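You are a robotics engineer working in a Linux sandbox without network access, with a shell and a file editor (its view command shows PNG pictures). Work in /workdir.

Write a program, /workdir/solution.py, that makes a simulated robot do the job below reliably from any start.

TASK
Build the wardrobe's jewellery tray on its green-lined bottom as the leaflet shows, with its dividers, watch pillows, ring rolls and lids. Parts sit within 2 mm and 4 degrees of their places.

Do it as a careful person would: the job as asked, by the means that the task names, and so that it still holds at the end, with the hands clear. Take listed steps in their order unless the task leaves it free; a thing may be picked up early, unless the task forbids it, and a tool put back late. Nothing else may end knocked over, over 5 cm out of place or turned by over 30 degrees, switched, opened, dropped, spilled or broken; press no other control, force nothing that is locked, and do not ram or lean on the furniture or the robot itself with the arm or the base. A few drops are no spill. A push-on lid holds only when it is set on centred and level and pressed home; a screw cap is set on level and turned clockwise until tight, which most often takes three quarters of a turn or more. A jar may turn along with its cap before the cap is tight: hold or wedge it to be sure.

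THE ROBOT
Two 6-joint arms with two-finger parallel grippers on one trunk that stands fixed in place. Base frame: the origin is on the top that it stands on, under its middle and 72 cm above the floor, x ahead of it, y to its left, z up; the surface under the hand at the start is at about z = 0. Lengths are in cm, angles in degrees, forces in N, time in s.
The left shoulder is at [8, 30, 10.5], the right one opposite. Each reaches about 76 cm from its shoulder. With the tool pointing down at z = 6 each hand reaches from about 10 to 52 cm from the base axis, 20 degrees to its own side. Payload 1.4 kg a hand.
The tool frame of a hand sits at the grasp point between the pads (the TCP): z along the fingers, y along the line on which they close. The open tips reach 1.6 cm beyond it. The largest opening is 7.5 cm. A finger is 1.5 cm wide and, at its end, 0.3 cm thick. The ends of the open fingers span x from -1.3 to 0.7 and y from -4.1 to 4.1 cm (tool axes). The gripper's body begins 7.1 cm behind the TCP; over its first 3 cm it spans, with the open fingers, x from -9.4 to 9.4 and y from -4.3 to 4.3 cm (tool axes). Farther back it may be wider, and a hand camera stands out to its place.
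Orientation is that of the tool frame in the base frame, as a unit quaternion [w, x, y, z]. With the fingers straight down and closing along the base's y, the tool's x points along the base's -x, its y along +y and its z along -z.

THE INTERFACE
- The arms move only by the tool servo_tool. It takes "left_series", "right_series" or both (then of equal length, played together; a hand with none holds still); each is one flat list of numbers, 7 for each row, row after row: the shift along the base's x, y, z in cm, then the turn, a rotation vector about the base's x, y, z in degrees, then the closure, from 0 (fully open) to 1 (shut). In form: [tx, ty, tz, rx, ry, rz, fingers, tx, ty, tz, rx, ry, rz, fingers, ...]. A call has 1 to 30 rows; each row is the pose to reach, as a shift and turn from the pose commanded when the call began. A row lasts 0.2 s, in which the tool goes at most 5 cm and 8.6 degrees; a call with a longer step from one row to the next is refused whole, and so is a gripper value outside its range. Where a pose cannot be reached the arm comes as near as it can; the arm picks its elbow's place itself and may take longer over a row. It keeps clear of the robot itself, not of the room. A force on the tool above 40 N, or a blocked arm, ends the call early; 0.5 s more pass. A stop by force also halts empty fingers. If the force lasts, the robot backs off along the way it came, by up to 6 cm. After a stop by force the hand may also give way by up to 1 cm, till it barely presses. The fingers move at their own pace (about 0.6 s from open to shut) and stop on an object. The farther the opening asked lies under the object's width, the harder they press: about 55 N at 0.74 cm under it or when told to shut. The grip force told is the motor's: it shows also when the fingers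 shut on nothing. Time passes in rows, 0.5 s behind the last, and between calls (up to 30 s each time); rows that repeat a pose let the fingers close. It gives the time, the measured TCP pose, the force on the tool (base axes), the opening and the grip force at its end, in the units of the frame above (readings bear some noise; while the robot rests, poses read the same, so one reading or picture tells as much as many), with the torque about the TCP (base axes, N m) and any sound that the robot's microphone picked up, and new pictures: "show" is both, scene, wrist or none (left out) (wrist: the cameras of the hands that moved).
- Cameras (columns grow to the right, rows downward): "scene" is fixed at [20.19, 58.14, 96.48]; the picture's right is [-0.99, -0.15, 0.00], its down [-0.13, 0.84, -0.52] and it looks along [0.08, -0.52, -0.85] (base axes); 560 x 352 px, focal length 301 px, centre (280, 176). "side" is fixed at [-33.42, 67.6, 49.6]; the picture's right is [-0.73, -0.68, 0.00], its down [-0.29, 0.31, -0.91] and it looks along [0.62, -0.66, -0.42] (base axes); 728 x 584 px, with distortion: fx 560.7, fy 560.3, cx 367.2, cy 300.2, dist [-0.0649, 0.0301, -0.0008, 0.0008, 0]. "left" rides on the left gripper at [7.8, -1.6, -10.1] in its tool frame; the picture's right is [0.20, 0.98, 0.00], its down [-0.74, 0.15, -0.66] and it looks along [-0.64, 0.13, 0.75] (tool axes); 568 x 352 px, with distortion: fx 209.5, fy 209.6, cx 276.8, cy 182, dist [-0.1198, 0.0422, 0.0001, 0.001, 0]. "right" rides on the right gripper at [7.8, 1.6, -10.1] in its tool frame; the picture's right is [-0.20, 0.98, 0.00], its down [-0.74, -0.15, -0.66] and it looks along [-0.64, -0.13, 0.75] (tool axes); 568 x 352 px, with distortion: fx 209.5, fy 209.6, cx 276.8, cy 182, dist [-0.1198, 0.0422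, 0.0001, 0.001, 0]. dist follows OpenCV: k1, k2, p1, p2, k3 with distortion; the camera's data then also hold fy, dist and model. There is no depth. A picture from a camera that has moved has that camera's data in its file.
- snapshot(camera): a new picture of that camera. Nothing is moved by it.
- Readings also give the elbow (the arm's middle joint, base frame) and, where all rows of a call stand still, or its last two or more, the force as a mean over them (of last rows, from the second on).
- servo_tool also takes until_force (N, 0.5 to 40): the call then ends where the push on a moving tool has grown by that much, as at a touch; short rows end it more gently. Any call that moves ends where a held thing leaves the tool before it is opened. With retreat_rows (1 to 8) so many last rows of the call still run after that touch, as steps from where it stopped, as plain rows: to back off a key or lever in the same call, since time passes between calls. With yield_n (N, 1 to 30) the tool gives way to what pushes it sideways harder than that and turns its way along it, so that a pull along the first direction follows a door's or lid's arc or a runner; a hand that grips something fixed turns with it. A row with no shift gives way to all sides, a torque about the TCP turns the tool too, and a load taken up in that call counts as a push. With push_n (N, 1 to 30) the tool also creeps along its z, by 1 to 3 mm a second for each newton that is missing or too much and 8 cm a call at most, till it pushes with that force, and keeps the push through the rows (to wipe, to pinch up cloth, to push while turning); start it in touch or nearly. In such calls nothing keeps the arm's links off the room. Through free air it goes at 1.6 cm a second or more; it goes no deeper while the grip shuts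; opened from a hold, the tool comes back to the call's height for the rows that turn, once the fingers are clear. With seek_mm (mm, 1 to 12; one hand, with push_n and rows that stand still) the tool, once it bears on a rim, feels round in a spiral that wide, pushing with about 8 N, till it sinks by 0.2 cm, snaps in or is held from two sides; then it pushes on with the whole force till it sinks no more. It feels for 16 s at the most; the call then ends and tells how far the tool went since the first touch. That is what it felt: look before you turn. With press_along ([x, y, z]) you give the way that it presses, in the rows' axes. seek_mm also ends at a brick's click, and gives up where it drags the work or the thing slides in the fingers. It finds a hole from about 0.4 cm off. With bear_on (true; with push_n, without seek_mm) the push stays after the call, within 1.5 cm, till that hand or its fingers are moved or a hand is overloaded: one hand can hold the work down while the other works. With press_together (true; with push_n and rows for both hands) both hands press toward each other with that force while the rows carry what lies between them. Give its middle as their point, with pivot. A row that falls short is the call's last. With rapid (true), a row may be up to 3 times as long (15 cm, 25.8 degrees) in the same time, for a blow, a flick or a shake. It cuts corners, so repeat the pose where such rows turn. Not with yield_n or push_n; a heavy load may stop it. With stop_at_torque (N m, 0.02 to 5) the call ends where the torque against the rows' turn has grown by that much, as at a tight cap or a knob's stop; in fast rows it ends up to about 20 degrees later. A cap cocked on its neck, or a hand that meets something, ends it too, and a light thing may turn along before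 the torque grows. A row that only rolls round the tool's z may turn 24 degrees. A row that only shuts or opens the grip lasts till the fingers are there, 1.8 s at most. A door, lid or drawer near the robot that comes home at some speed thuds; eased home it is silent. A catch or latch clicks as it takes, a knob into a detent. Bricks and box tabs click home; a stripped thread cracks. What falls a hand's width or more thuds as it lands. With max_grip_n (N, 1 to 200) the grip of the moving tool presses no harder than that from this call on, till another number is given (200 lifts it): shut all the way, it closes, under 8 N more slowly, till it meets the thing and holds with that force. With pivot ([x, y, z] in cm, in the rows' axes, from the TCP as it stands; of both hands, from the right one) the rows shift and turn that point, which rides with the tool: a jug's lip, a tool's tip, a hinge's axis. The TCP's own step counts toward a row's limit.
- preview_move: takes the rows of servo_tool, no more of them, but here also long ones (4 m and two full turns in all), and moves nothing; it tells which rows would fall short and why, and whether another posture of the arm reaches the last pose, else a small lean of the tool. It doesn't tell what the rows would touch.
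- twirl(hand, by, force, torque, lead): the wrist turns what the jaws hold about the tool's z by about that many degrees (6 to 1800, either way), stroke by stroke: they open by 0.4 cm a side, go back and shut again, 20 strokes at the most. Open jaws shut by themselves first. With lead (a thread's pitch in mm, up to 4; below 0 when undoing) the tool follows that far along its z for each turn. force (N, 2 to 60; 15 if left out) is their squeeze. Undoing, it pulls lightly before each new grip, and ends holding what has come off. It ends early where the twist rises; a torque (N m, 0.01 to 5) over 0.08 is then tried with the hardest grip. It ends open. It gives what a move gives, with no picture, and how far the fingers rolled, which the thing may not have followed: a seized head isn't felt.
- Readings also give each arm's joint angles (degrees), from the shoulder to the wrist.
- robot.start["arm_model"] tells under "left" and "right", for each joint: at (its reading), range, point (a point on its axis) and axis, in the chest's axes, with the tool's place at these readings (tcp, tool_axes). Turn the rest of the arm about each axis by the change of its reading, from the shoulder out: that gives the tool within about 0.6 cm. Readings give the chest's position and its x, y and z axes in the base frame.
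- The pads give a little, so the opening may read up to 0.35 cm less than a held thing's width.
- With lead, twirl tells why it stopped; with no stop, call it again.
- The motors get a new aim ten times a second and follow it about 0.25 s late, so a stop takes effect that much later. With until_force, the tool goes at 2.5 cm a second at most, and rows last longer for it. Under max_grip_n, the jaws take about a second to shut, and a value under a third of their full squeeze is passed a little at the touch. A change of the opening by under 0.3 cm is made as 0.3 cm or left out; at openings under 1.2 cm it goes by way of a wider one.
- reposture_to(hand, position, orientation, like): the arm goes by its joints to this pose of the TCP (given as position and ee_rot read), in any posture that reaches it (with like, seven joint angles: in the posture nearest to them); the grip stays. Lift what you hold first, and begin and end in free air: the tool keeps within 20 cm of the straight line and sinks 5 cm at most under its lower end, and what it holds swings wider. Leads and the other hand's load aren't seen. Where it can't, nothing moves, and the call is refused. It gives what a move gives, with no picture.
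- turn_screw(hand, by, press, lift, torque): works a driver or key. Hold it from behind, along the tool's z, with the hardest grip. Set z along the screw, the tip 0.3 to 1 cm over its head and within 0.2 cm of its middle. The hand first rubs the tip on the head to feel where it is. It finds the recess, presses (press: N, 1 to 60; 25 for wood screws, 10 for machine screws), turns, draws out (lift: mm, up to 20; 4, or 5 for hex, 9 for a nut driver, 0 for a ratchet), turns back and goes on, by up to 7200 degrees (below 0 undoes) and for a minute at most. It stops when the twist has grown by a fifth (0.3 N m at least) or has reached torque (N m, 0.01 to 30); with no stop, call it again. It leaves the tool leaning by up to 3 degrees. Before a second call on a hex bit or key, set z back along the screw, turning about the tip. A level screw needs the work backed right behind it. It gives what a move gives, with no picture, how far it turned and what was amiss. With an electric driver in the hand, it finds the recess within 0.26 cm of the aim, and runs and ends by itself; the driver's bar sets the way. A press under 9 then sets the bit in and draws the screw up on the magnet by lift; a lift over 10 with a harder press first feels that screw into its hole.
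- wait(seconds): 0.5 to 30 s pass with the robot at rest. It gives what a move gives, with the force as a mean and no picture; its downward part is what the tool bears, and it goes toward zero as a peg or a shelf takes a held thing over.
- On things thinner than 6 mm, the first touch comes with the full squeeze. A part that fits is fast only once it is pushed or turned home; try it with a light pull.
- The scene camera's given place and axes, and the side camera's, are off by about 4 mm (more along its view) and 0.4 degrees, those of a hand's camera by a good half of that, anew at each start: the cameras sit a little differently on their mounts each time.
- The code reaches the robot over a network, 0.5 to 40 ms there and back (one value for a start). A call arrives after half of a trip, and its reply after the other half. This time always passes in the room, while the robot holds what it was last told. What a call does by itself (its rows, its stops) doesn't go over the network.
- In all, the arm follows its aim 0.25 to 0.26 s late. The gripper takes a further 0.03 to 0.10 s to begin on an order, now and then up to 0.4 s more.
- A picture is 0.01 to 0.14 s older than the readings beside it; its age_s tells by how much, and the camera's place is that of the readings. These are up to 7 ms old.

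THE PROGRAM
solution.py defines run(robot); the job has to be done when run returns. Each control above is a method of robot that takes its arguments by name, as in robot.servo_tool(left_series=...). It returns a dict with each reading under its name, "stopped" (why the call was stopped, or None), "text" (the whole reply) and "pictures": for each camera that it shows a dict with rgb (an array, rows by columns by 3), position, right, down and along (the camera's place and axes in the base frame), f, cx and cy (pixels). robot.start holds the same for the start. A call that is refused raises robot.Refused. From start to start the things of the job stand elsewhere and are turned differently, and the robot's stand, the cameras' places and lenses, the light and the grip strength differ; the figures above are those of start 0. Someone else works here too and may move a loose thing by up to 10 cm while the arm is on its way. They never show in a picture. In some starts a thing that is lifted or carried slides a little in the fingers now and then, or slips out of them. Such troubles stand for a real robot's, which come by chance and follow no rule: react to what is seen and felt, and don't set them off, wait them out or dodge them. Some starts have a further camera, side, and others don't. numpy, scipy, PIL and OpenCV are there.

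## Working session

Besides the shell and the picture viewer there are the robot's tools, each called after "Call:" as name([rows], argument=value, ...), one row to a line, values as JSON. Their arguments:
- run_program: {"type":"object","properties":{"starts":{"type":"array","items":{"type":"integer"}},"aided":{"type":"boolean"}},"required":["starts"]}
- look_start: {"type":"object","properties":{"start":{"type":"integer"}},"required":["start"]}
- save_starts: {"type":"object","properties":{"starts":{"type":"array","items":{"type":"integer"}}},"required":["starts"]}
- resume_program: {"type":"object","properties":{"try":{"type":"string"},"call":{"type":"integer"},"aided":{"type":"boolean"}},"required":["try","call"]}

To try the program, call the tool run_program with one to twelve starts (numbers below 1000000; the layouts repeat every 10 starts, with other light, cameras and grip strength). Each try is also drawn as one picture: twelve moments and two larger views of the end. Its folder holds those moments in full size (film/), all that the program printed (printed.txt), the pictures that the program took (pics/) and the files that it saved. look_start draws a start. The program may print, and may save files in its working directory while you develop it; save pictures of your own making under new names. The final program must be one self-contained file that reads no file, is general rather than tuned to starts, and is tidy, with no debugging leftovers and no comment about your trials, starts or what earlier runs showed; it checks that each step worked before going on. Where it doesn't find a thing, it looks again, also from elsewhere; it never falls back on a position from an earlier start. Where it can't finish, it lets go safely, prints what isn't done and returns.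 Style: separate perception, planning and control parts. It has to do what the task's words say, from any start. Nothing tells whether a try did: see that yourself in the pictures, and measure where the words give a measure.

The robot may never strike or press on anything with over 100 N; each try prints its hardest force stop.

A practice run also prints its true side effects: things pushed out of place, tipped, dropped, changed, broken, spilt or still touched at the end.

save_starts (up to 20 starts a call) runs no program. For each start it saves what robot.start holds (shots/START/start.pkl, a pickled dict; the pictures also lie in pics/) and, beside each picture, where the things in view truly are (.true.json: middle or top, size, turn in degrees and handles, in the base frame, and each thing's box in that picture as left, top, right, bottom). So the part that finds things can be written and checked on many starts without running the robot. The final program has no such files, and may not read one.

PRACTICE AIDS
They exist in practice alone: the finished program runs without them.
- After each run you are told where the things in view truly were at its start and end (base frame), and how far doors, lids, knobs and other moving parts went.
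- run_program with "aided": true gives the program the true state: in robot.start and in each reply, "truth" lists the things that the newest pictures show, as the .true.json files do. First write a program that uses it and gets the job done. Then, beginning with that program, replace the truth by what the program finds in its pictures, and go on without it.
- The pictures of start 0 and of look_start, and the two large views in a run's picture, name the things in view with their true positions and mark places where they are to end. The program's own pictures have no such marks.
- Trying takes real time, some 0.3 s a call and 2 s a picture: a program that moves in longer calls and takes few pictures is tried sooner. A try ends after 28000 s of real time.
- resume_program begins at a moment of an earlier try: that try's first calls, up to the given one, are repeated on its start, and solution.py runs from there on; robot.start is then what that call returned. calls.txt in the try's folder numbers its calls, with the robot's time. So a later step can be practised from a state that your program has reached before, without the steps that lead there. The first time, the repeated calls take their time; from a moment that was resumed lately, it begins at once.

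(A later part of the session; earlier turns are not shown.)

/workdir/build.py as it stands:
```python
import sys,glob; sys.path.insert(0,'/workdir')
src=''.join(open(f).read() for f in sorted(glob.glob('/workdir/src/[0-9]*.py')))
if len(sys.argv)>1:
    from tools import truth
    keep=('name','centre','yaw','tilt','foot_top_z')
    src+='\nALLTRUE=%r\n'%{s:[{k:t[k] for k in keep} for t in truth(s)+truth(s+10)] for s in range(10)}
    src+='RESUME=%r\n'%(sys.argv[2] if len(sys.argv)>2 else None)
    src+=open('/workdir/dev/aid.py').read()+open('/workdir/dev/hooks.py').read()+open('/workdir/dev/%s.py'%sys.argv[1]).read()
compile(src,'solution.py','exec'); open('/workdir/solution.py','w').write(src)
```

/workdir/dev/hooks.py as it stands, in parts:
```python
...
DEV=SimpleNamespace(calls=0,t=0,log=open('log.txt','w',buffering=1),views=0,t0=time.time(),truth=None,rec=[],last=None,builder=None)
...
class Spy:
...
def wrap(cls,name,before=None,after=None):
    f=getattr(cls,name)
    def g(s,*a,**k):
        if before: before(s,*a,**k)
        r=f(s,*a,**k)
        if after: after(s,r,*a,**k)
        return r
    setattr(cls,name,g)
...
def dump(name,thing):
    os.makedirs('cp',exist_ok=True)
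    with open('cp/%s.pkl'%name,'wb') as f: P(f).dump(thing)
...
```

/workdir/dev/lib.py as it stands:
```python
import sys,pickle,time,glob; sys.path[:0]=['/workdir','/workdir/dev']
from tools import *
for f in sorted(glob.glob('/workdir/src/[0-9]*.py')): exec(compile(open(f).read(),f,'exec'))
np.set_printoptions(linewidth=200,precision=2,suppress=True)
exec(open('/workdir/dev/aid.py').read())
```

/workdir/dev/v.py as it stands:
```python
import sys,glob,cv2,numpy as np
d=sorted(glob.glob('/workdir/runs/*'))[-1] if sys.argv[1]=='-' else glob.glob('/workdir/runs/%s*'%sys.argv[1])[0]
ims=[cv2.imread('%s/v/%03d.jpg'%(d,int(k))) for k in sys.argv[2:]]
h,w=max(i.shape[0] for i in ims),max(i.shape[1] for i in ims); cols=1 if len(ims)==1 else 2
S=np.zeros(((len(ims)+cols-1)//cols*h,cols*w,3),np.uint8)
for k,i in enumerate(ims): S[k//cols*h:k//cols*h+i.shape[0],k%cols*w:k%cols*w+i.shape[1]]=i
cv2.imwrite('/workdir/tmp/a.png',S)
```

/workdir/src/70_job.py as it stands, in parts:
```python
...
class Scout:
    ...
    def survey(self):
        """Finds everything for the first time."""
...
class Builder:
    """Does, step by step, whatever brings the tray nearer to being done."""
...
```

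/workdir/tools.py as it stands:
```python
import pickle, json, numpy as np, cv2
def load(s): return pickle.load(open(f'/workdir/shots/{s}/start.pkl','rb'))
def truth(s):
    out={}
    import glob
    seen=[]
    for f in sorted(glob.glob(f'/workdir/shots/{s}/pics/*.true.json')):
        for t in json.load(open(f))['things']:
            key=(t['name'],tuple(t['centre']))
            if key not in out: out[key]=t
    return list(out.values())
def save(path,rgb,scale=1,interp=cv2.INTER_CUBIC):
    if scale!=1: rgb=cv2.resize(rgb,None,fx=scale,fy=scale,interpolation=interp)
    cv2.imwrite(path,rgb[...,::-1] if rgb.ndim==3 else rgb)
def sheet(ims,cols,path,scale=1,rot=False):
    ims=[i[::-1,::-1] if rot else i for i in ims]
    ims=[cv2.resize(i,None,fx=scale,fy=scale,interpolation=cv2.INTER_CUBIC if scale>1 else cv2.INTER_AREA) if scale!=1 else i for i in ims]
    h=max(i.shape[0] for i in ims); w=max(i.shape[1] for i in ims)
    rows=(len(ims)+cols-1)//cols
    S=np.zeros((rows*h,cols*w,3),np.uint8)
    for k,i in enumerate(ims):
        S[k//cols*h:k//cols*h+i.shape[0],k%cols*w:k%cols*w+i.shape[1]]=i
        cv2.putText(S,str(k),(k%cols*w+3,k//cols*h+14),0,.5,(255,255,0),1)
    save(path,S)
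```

```bash
cd /workdir && python - <<'E'
exec(open('dev/lib.py').read())
seen=set()
for s in (0,4):
  for t in truth(s):
    if t['name'] not in seen or 'bottom' in t['name']: seen.add(t['name']); print({k:v for k,v in t.items() if k not in('box','handles')})
E
grep -h gripped runs/013*/log.txt | awk '{print $3}' | sort -n | uniq -c | tr '\n' ';'; grep -h 'FOUND' runs/013_start5[024]/log.txt | head -3 | tr ' ' '\n' | grep bbo
```

```text
{'name': 'lined tray bottom', 'centre': [24.9, -1.6, 1.2], 'size': [27.0, 19.0, 1.8], 'yaw': -160.0, 'tilt': 0, 'foot_top_z': [0.3, 2.1]}
{'name': 'long tray wall', 'centre': [22.2, 34.3, 3.2], 'size': [27.0, 1.2, 4.5], 'yaw': -83.0, 'tilt': 0, 'foot_top_z': [0.9, 5.4]}
{'name': 'short tray wall', 'centre': [27.6, -24.2, 3.2], 'size': [17.3, 1.0, 4.5], 'yaw': -179.0, 'tilt': 0, 'foot_top_z': [0.9, 5.4]}
{'name': 'long divider', 'centre': [31.1, 35.4, 2.7], 'size': [24.5, 0.6, 3.6], 'yaw': -83.0, 'tilt': 0, 'foot_top_z': [0.9, 4.5]}
{'name': 'short divider', 'centre': [27.7, -33.2, 2.7], 'size': [17.3, 0.6, 3.6], 'yaw': 1.0, 'tilt': 0, 'foot_top_z': [0.9, 4.5]}
{'name': 'watch pillow', 'centre': [55.3, 31.2, 1.9], 'size': [7.2, 5.0, 3.8], 'yaw': -100.0, 'tilt': 0, 'foot_top_z': [0.0, 3.8]}
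{'name': 'ring roll', 'centre': [29.1, -53.5, 1.6], 'size': [7.6, 2.5, 3.2], 'yaw': -97.0, 'tilt': 0, 'foot_top_z': [0.0, 3.2]}
{'name': 'cell lid', 'centre': [42.7, -24.0, 1.3], 'size': [8.3, 5.0, 2.6], 'yaw': -95.0, 'tilt': 0, 'foot_top_z': [0.0, 2.6]}
{'name': 'long board holder', 'centre': [28.9, 35.1, 1.1], 'size': [20.0, 17.5, 2.1], 'yaw': -83.0, 'tilt': 0, 'foot_top_z': [0.0, 2.1]}
{'name': 'lined tray bottom', 'centre': [48.2, 24.6, 1.2], 'size': [27.0, 19.0, 1.8], 'yaw': -169.0, 'tilt': 1, 'foot_top_z': [0.0, 2.3]}
{'name': 'leaflet', 'centre': [59.9, -10.0, 11.8], 'size': [42.0, 23.5, 23.6], 'yaw': -90.0, 'tilt': 0, 'foot_top_z': [0.0, 23.6]}
      1 0.50;     56 0.51;      4 0.52;      1 0.92;     43 0.93;     23 0.94;      2 1.14;     25 1.15;      3 2.44;      1 4.45;bbo(25,-1,1.2)
bbo(25,-1,1.3)
bbo(25,-1,1.3)
```

```bash
cd /workdir && for s in 50 52 54 55; do echo == $s; grep ' H ' runs/013_start$s/log.txt | awk '{for(i=1;i<=NF;i++) if($i=="moved" && ($(i+1)>.3 || $(i+2)>1.2)) print}' | cut -c1-130 | head -8; done; awk '/PULLED/{f=1} f' runs/013_start54/log.txt | grep -v 'CHECKP\|lead' | head -24 | cut -c1-420
```

```text
== 50
== 52
== 54
[241|106|591]   view left ldi H 57/0.81,10/0.57 moved 0.23 2.8 T(-0.5 0.0 -0.3 tilt 3) |
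== 55
[156|72|382] PULLED 43.13 23.10 1.33 9.93
[156|72|382] TAKE short wall left 31.17 2.17 3.13 stand tilt 0 at 0.00 0.00 4.00
[158|73|386]   view left swa  86/0.79,11/0.99 moved 0.01 0.0 T(-0.5 0.1 0.1 tilt 0) | bbo0.6
[160|74|391]   view left swa  123/0.63,11/0.90 126/0.63,11/0.90 moved 0.01 0.1 T(-0.5 0.1 0.1 tilt 0) | bbo0.6
[162|75|395]   view left swa  143/0.49,9/0.70 143/0.49,9/0.70 moved 0.01 0.1 T(-0.5 0.1 0.1 tilt 0) | sho0.6
[163|75|398]   gripped 0.93
[164|75|401] REPLY stopped in row 11 (left hand): the held thing left the tool; the commanded pose is now the measured one |
[164|75|401] TROUBLE the left arm was stopped: stopped in row 11 (left hand): the held thing left the tool; the commanded pose is now the measured one
[164|75|401] RECOVER
[179|80|432]   agreement lwa0.96/92 lwa0.99/119 LOST:swa0.94/124 swa0.97/111 ldi0.99/73 ldi0.99/63 sdi0.99/100 sdi0.99/121 rro0.99/109 rro0.99/86 wpi1.00/164 wpi0.96/57 lli0.99/146 lli0.99/175 bbo0.99/494 lho0.96/172 sho0.95/710 lle0.02/3801
[179|80|432] FOUND swa(31,2,3.2) ldi(28,56,2.6) ldi(23,56,2.6) sdi(30,-7,2.7) sdi(30,-11,2.7) rro(29,-20,1.6) rro(32,-27,1.6) wpi(16,20,1.8) wpi(38,64,1.8) lli(43,-10,1.3) lli(15,1,1.3) bbo(43,23,1.3) lho(21,56,1.0) sho(31,-5,1.1) lle(62,-9,11.8)
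[179|80|432] TAKE short wall left 31.17 2.16 3.18 stand tilt 0 at 0.00 0.00 4.00
[181|81|445]   view left swa  68/0.83,8/0.99 moved 0.06 0.2 T(-0.4 0.1 0.0 tilt 0) |
[183|82|449]   view left swa  126/0.63,11/0.91 128/0.62,11/0.91 moved 0.01 0.1 T(-0.4 0.0 0.0 tilt 0) | bbo0.6
[185|83|453]   view left swa  141/0.52,9/0.73 138/0.52,8/0.77 moved 0.01 0.1 T(-0.4 0.0 0.0 tilt 0) |
[186|83|456]   gripped 0.93
[188|84|459]   view left swa H 76/0.67,5/0.89 76/0.67,5/0.89 80/0.54,13/0.11 moved 0.23 0.3 T(-0.5 0.0 0.2 tilt 1) |
[188|84|459] STAND 4.02 14.84 0.00 -24.33
[191|85|472]   view left swa H 77/0.80,5/0.87 moved 0.05 0.0 T(-0.4 -0.0 0.3 tilt 0) |
[193|86|476]   view left swa H 77/0.53,5/0.84 77/0.54,5/0.84 76/0.54,5/0.84 moved 0.01 0.1 T(-0.4 0.0 0.2 tilt 0) |
[197|87|482]   view left swa  118/0.72,12/0.95 moved 0.08 0.2 T(-0.5 0.1 0.1 tilt 0) |
[197|87|482] TAKE short wall left 4.06 14.74 2.24 fit tilt 30 at -1.60 0.00 4.00
[200|88|494]   view left swa  121/0.60,11/0.87 119/0.59,12/0.88 moved 0.12 0.3 T(-0.3 0.1 0.1 tilt 0) | ldi0.6
[202|89|498]   view left swa  118/0.60,13/0.68 116/0.59,11/0.67 moved 0.04 0.1 T(-0.4 0.1 0.1 tilt 0) |
```

```bash
cd /workdir && ls runs/013_start54/pics | sed -n '140,156p' | tr '\n' ' '; python - <<'E'
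import cv2,numpy as np,glob
a=cv2.imread('runs/013_start54/v/083.jpg'); b=cv2.imread('runs/013_start54/v/084.jpg'); c=cv2.imread('runs/013_start54/v/086.jpg')
cv2.imwrite('tmp/a.png',np.hstack([cv2.resize(x[250:528,320:500],None,fx=3.2,fy=3.2,interpolation=cv2.INTER_CUBIC) for x in (a,b,c)]))
E
```

```text
112_left.png 114_left.json 114_left.png 117_left.json 117_left.png 120_left.json 120_left.png 122_left.json 122_left.png 124_left.json 124_left.png 126_left.json 126_left.png 129_left.json 129_left.png 131_left.json 131_left.png 
```

View /workdir/tmp/a.png

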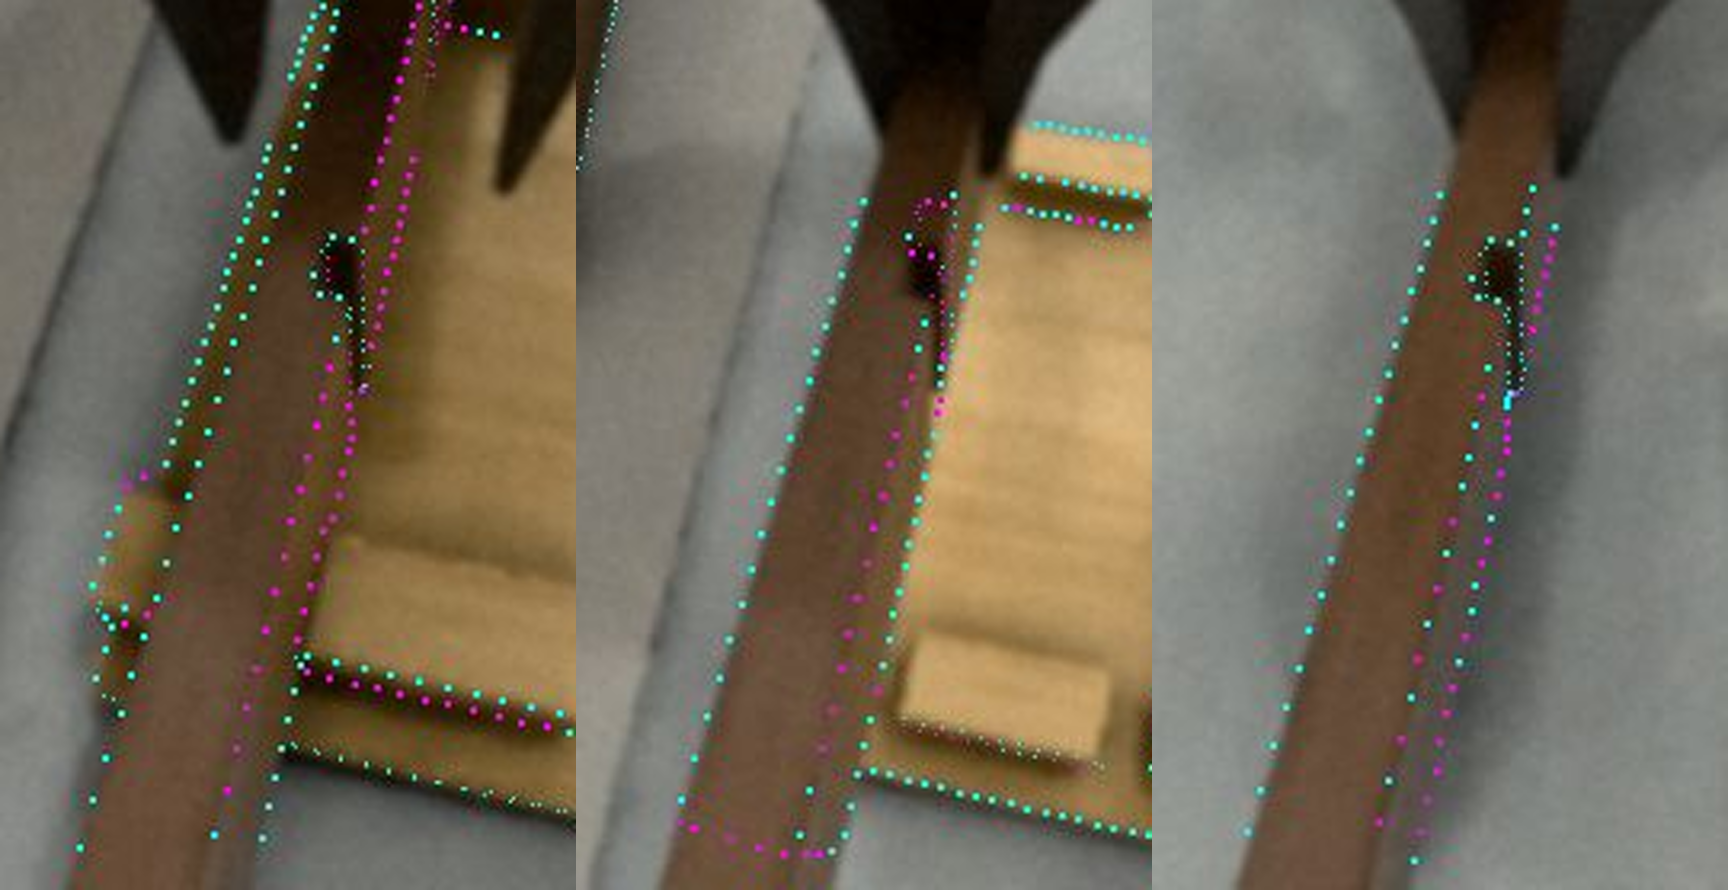

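```bash
cd /workdir && grep -v 'CHECKP\|lead' runs/013_start54/log.txt | awk '/TAKE ring roll left/{n++} n>=2' | head -20 | cut -c1-400; grep -v 'CHECKP\|lead' runs/013_start54/log.txt | sed -n 1,9p | cut -c1-400; grep -v 'CHECKP\|lead' runs/013_start55/log.txt | awk '/TAKE long divider/{n++} n>=1' | grep -v agreement | head -40 | cut -c1-200
```

```text
[381|167|895] TAKE ring roll left 4.76 -9.33 1.59 fit tilt 0 at 0.00 0.00 3.05
[384|168|906]   view left rro  43/0.98,16/0.98 moved 0.09 0.1 T(-0.4 0.0 0.0 tilt 0) |
[386|169|911]   view left rro  64/0.99,14/0.98 moved 0.01 0.0 T(-0.4 0.0 0.0 tilt 0) |
[388|170|915]   view left rro  69/0.96,14/0.98 moved 0.00 0.1 T(-0.4 0.0 0.0 tilt 0) | lho0.5
[389|170|918]   gripped 2.44
[391|171|921]   view left rro H 35/0.99,13/0.99 moved 0.11 0.3 T(-0.4 -0.0 -0.0 tilt 1) |
[393|172|926]   view left rro H 15/0.91,9/0.95 moved 0.08 0.2 T(-0.4 0.0 -0.0 tilt 1) | bbo0.5
[395|173|930]   view left rro H 22/0.42,9/0.39 22/0.43,9/0.40 22/0.43,9/0.40 moved 0.00 0.0 T(-0.5 0.0 0.0 tilt 0) | rro0.3 bbo0.4
[397|174|934]   view left rro H 17/0.50,10/0.61 17/0.52,10/0.64 17/0.53,10/0.65 moved 0.01 0.1 T(-0.5 -0.0 0.0 tilt 1) | rro0.3 bbo0.4
[399|175|942]   view left rro H 11/0.70,6/0.88 moved 0.01 0.1 T(-0.4 0.0 -0.0 tilt 0) | rro0.4 bbo0.5
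[399|175|942]   lower 0 2.13 ok
[403|176|947]   view left rro  9/0.27,6/0.28 8/0.29,6/0.29 9/0.27,6/0.28 moved 0.00 0.0 T(-0.4 0.0 -0.0 tilt 0) | bbo0.5
[403|176|947] TROUBLE the ring roll does not sit in its place
[403|176|947] RECOVER
[415|181|968]   agreement lwa0.96/205 lwa0.97/263 swa0.97/132 swa0.96/195 ldi0.94/130 ldi0.99/113 sdi0.94/102 sdi0.99/77 rro0.99/71 LOST:rro0.99/86 wpi1.00/51 wpi0.97/61 lli0.98/56 lli0.99/52 LOST:bbo0.77/847 lho0.92/392 sho0.90/242 lle0.04/1729
[430|188|1009]   agreement lwa0.96/205 lwa0.97/263 swa0.97/132 swa0.96/195 ldi0.94/130 ldi0.99/113 sdi0.94/102 sdi0.99/77 rro0.99/71 LOST:rro0.72/166 wpi1.00/171 wpi0.98/96 lli0.99/108 lli0.99/171 LOST:bbo0.77/847 lho0.94/777 sho0.96/928 lle0.05/3495
[430|188|1009] FOUND rro(43,23,4.4)~ wpi(16,20,1.9) wpi(38,64,1.8) lli(43,-10,1.4) lli(15,1,1.3) LOST:bbo(43,23,1.3) lho(21,55,1.1) sho(31,-4,1.1) lle(62,-9,11.8)
[430|188|1009] TROUBLE a bottom is missing
[430|188|1009] RECOVER
[445|193|1054]   agreement lwa0.96/205 lwa0.97/263 swa0.97/132 swa0.96/195 ldi0.94/130 ldi0.99/113 sdi0.94/102 sdi0.99/77 rro0.99/71 rro0.93/71 wpi1.00/70 wpi0.97/61 lli0.99/99 lli0.98/52 LOST:bbo0.77/847 lho0.93/477 sho0.94/508 lle0.03/4086
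[21|13|44] FOUND lwa(14,55,2.3) LOST:lwa(0,0,2.2) swa(31,2,3.2) LOST:swa(0,0,2.2) LOST:ldi(0,0,1.8) LOST:ldi(0,0,1.8) sdi(30,-7,2.7) sdi(30,-11,2.7) rro(29,-20,1.6) rro(32,-28,1.6) wpi(16,20,1.9) wpi(38,64,1.9) lli(43,-10,1.3) lli(15,1,1.3) bbo(49,24,1.2) lho(21,56,1.0) sho(31,-5,1.1) lle(62,-9,11.8)
[21|13|44] TAKE long wall left 13.93 55.17 2.29 fit tilt 0 at 6.40 0.00 4.00
[24|14|80]   view left lwa  101/0.78,14/0.32 98/0.78,13/0.27 moved 0.38 0.1 T(-0.1 -0.5 0.9 tilt 0) | lho0.4
[26|15|85]   view left lwa  121/0.50,12/0.05 130/0.53,19/0.32 moved 0.01 0.0 T(-0.1 -0.5 0.9 tilt 0) | lho0.4
[26|15|85] TROUBLE the long wall is not where it was
[26|15|85] RECOVER
[38|20|106]   agreement lwa0.99/258 swa0.82/35 sdi0.96/20 sdi0.97/41 rro0.99/44 rro0.99/36 wpi1.00/51 wpi0.94/113 lli0.98/51 lli0.98/52 bbo0.96/501 lho0.84/928 sho0.99/175 lle0.03/1620
[54|27|149]   agreement lwa0.99/308 lwa0.94/311 swa0.94/124 ldi0.99/226 ldi0.99/228 sdi0.98/65 sdi0.99/112 rro0.98/91 rro0.98/96 wpi1.00/105 wpi0.97/109 lli0.97/128 lli0.99/132 bbo0.98/1228 lho0.97/737 sho0.95/573 lle0.03/3590
[54|27|149] FOUND lwa(14,55,2.8) lwa(19,55,3.0) swa(31,2,3.1) swa(31,-2,3.2) ldi(28,56,2.7) ldi(23,56,2.6) sdi(30,-7,2.7) sdi(30,-11,2.7) rro(29,-20,1.6) rro(32,-27,1.6) wpi(16,20,1.9) wpi(38,64,1.9) lli(43,-10,1.3) lli(15,1,1.3) bbo(49,25,1.3) lho(21,55,1.0) sho(31,-5,1.1) lle(62,-9,11.8)
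[538|231|1065] TAKE long divider right 21.59 -39.54 0.30 pass tilt 0 at -4.50 -1.37 1.80
[541|232|1074]   view right ldi  112/0.00,24/0.00 113/0.00,24/0.00 moved 0.01 0.1 T(9.6 94.5 2.4 tilt 0) | ldi0.0
[541|232|1074] TROUBLE the long divider is not where it was
[541|232|1074] RECOVER
[554|237|1098] FOUND ldi(41,-39,0.3)~ ldi(22,-39,0.3)~ sdi(30,-15,2.5) sdi(32,-11,2.6) rro(21,-27,1.6) rro(16,16,1.6) wpi(53,36,1.9) wpi(56,55,1.9) lli(41,-29,1.4) lli(54,26,1.4) bbo(32,22,1.3) lho(29
[554|237|1098] TAKE long divider right 21.59 -39.20 0.30 pass tilt 0 at 2.00 -1.37 1.80
[556|238|1108]   view right ldi  125/0.11,19/0.00 123/0.11,19/0.00 moved 0.02 0.0 T(9.6 94.1 2.4 tilt 0) | ldi0.1 sdi0.6
[556|238|1108] TROUBLE the long divider is not where it was
[556|238|1108] RECOVER
[569|243|1134] FOUND ldi(40,-39,0.3)~ ldi(22,-39,0.3)~ sdi(30,-15,2.5) sdi(32,-11,2.6) rro(21,-27,1.6) rro(16,16,1.6) wpi(53,36,1.9) wpi(56,55,1.9) lli(41,-29,1.4) lli(54,26,1.4) bbo(32,22,1.3) lho(28
[569|243|1134] TAKE long divider right 21.61 -39.40 0.30 pass tilt 0 at 4.50 -1.37 1.80
[571|244|1144]   view right ldi  136/0.01,26/0.00 139/0.01,26/0.00 moved 0.00 0.0 T(9.6 94.3 2.4 tilt 0) | ldi0.1
[571|244|1144] TROUBLE the long divider is not where it was
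[571|244|1144] RECOVER
[584|249|1166] FOUND ldi(40,-39,0.3)~ ldi(36,55,2.7) sdi(30,-15,2.6) sdi(32,-11,2.6) rro(21,-27,1.6) rro(16,16,1.6) wpi(53,36,1.9) wpi(56,55,1.9) lli(41,-29,1.4) lli(54,26,1.4) bbo(32,22,1.3) lho(28,5
[584|249|1166] TAKE long divider left 35.54 55.22 2.70 fit tilt 9 at 6.20 0.00 3.10
[586|250|1175]   view left ldi  36/0.54,11/0.62 32/0.52,10/0.52 moved 0.42 1.1 T(-0.0 0.2 0.0 tilt 0) | wpi0.6
[588|251|1179]   view left ldi  94/0.38,8/0.36 93/0.39,8/0.07 moved 0.12 0.5 T(-0.2 0.2 0.0 tilt 0) | wpi0.4 lho0.5
[590|252|1183]   view left ldi  84/0.50,6/0.52 85/0.51,8/0.69 moved 0.12 0.3 T(-0.1 0.1 0.0 tilt 0) | lho0.5
[592|253|1186]   view left ldi  86/0.54,6/0.58 87/0.47,8/0.39 moved 0.09 0.4 T(-0.2 0.1 0.0 tilt 0) | lho0.5
[594|254|1190]   view left ldi  81/0.51,8/0.61 85/0.47,8/0.12 moved 0.02 0.1 T(-0.2 0.1 0.0 tilt 0) | lho0.5
[595|254|1192]   gripped 0.50
[597|255|1195]   view left ldi H 23/0.21,4/0.61 28/0.07,4/0.00 25/0.04,6/0.11 moved 0.02 0.0 T(0.5 0.1 0.0 tilt 1) |
[597|255|1195] TROUBLE the long divider has shifted in the fingers
[597|255|1195] RECOVER
[611|260|1226] FOUND ldi(40,-39,0.3)~ ldi(21,55,23.9) sdi(30,-15,2.6) sdi(32,-11,2.6) rro(21,-27,1.6) rro(16,16,1.6) wpi(53,36,1.9) wpi(56,55,1.9) lli(41,-29,1.4) lli(54,26,1.4) bbo(32,22,1.3) lho(29,
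[614|261|1239]   view left ldi H 61/0.75,4/0.57 moved 0.08 0.4 T(0.4 0.3 0.0 tilt 2) | wpi0.5
[616|262|1243]   view left ldi H 60/0.97,4/0.91 moved 0.01 0.2 T(0.3 0.3 0.0 tilt 3) | bbo0.6
[618|263|1246]   view left ldi H 59/0.78,4/0.70 moved 0.02 0.1 T(0.3 0.3 0.0 tilt 2) | wpi0.5 bbo0.6
[620|264|1252]   view left ldi H 56/0.98,2/0.89 moved 0.01 0.1 T(0.4 0.3 0.1 tilt 2) | bbo0.6
[620|264|1252]   start_near_end 0 0.60 -0.39 ok
[622|265|1259]   view left ldi H 55/0.98,2/0.87 moved 0.01 0.1 T(0.4 0.3 0.0 tilt 1) | wpi0.6 bbo0.6
[622|265|1259]   start_far_end 0 0.65 0.40 ok
[624|266|1266]   view left ldi H 31/0.93,0/0.00 moved 0.00 0.0 T(0.3 0.3 0.1 tilt 0) |
[624|266|1266]   push_home 0 4.58 4.54 ok
[628|267|1272]   view left ldi  80/0.86,4/1.00 moved 0.12 0.3 T(0.4 0.4 0.1 tilt 0) | wpi0.6
[628|267|1272] PLACED long divider -0.07 -0.06 -0.11 -0.12 0.22 -0.07
[628|267|1272] TAKE long divider right 39.98 -39.47 0.32 pass tilt 0 at -4.50 1.37 1.80
[632|268|1284]   view right ldi  165/0.01,38/0.01 151/0.00,28/0.00 moved 0.00 0.0 T(-5.1 62.0 2.7 tilt 0) | sho0.5
[632|268|1284] TROUBLE the long divider is not where it was
```

```bash
cd /workdir && cat > dev/run_survey.py <<'E'
VERBOSE=False
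def run(robot):
    DEV.robot=robot=Spy(robot); b=Builder(robot); truths=[]
    wrap(Tracker,'view',after=lambda *a: truths.extend(DEV.truth or robot.start['truth']))
    def stop(views):
        pickle.dump(({k:v for k,v in robot.start.items() if k!='text'},[v.raw for v in views],truths),open('survey2.pkl','wb')); raise KeyError
    b.finder.first_look=stop
    try: b.scout.survey()
    except KeyError: pass
E
python build.py run_survey; python dev/v.py 013_start55 232 238 252 4
```

```text
(no output)
```

View /workdir/tmp/a.png

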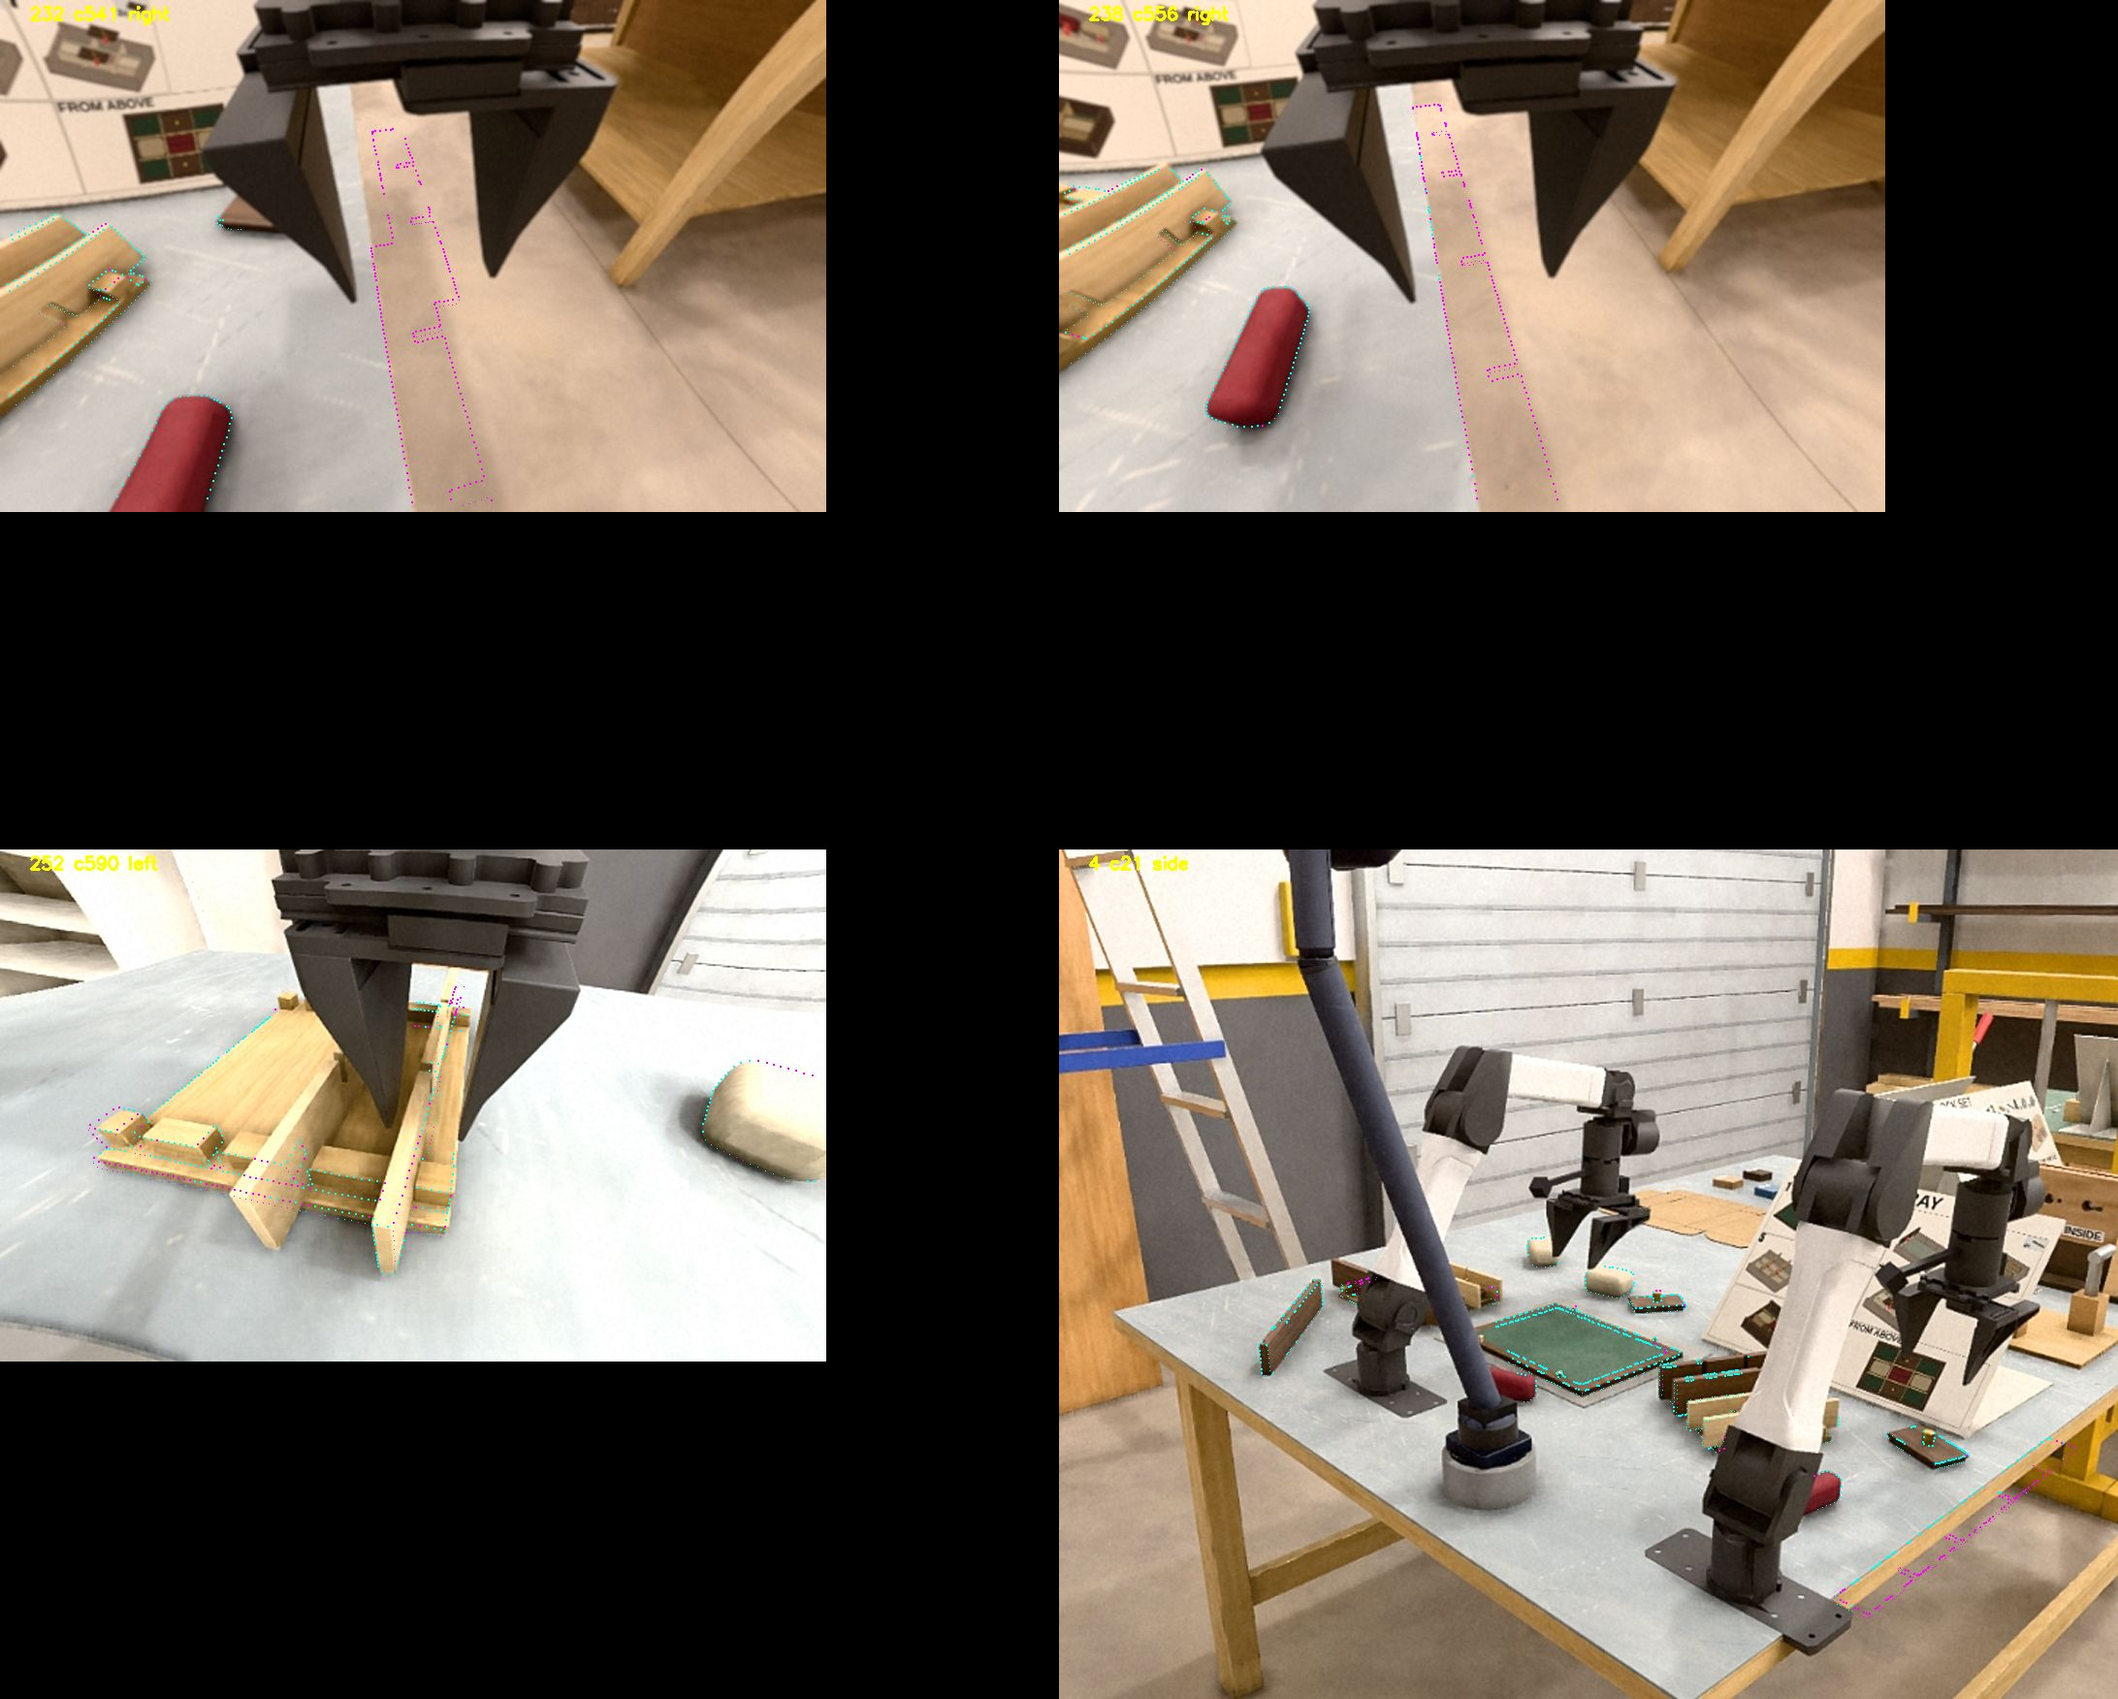

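Call:
save_starts(starts=[50,52,54,55,56])

```text
shots/50: start.pkl, pics/000_scene.true.json, pics/000_right.true.json, pics/000_left.true.json, pics/000_side.true.json
shots/52: start.pkl, pics/000_scene.true.json, pics/000_right.true.json, pics/000_left.true.json, pics/000_side.true.json
shots/54: start.pkl, pics/000_scene.true.json, pics/000_right.true.json, pics/000_left.true.json, pics/000_side.true.json
shots/55: start.pkl, pics/000_scene.true.json, pics/000_right.true.json, pics/000_left.true.json, pics/000_side.true.json
shots/56: start.pkl, pics/000_scene.true.json, pics/000_right.true.json, pics/000_left.true.json, pics/000_side.true.json
```

```bash
cd /workdir && cat tools.py | head -40; ls runs/013_start54/pics | head -30 | tr '\n' ' '; cat runs/013_start54/pics/007_scene.json runs/013_start54/pics/00[89]*left.json runs/013_start54/pics/010*left.json 2>/dev/null | head -c 900
```

```text
import pickle, json, numpy as np, cv2
def load(s): return pickle.load(open(f'/workdir/shots/{s}/start.pkl','rb'))
def truth(s):
    out={}
    import glob
    seen=[]
    for f in sorted(glob.glob(f'/workdir/shots/{s}/pics/*.true.json')):
        for t in json.load(open(f))['things']:
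            key=(t['name'],tuple(t['centre']))
            if key not in out: out[key]=t
    return list(out.values())
def save(path,rgb,scale=1,interp=cv2.INTER_CUBIC):
    if scale!=1: rgb=cv2.resize(rgb,None,fx=scale,fy=scale,interpolation=interp)
    cv2.imwrite(path,rgb[...,::-1] if rgb.ndim==3 else rgb)
def sheet(ims,cols,path,scale=1,rot=False):
    ims=[i[::-1,::-1] if rot else i for i in ims]
    ims=[cv2.resize(i,None,fx=scale,fy=scale,interpolation=cv2.INTER_CUBIC if scale>1 else cv2.INTER_AREA) if scale!=1 else i for i in ims]
    h=max(i.shape[0] for i in ims); w=max(i.shape[1] for i in ims)
    rows=(len(ims)+cols-1)//cols
    S=np.zeros((rows*h,cols*w,3),np.uint8)
    for k,i in enumerate(ims):
        S[k//cols*h:k//cols*h+i.shape[0],k%cols*w:k%cols*w+i.shape[1]]=i
        cv2.putText(S,str(k),(k%cols*w+3,k//cols*h+14),0,.5,(255,255,0),1)
    save(path,S)
000_left.json 000_left.png 000_right.json 000_right.png 000_scene.json 000_scene.png 000_side.json 000_side.png 007_scene.json 007_scene.png 008_side.json 008_side.png 011_left.json 011_left.png 013_left.json 013_left.png 016_left.json 016_left.png 018_left.json 018_left.png 022_right.json 022_right.png 025_right.json 025_right.png 027_right.json 027_right.png 031_left.json 031_left.png 034_left.json 034_left.png {"position": [152.34, -20.35, 135.96], "right": [0.2977, 0.9547, 0.0], "down": [0.6607, -0.206, -0.7218], "along": [-0.6891, 0.2149, -0.6921], "f": 483.6, "cx": 280.0, "cy": 176.0, "age_s": 0.039}
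```

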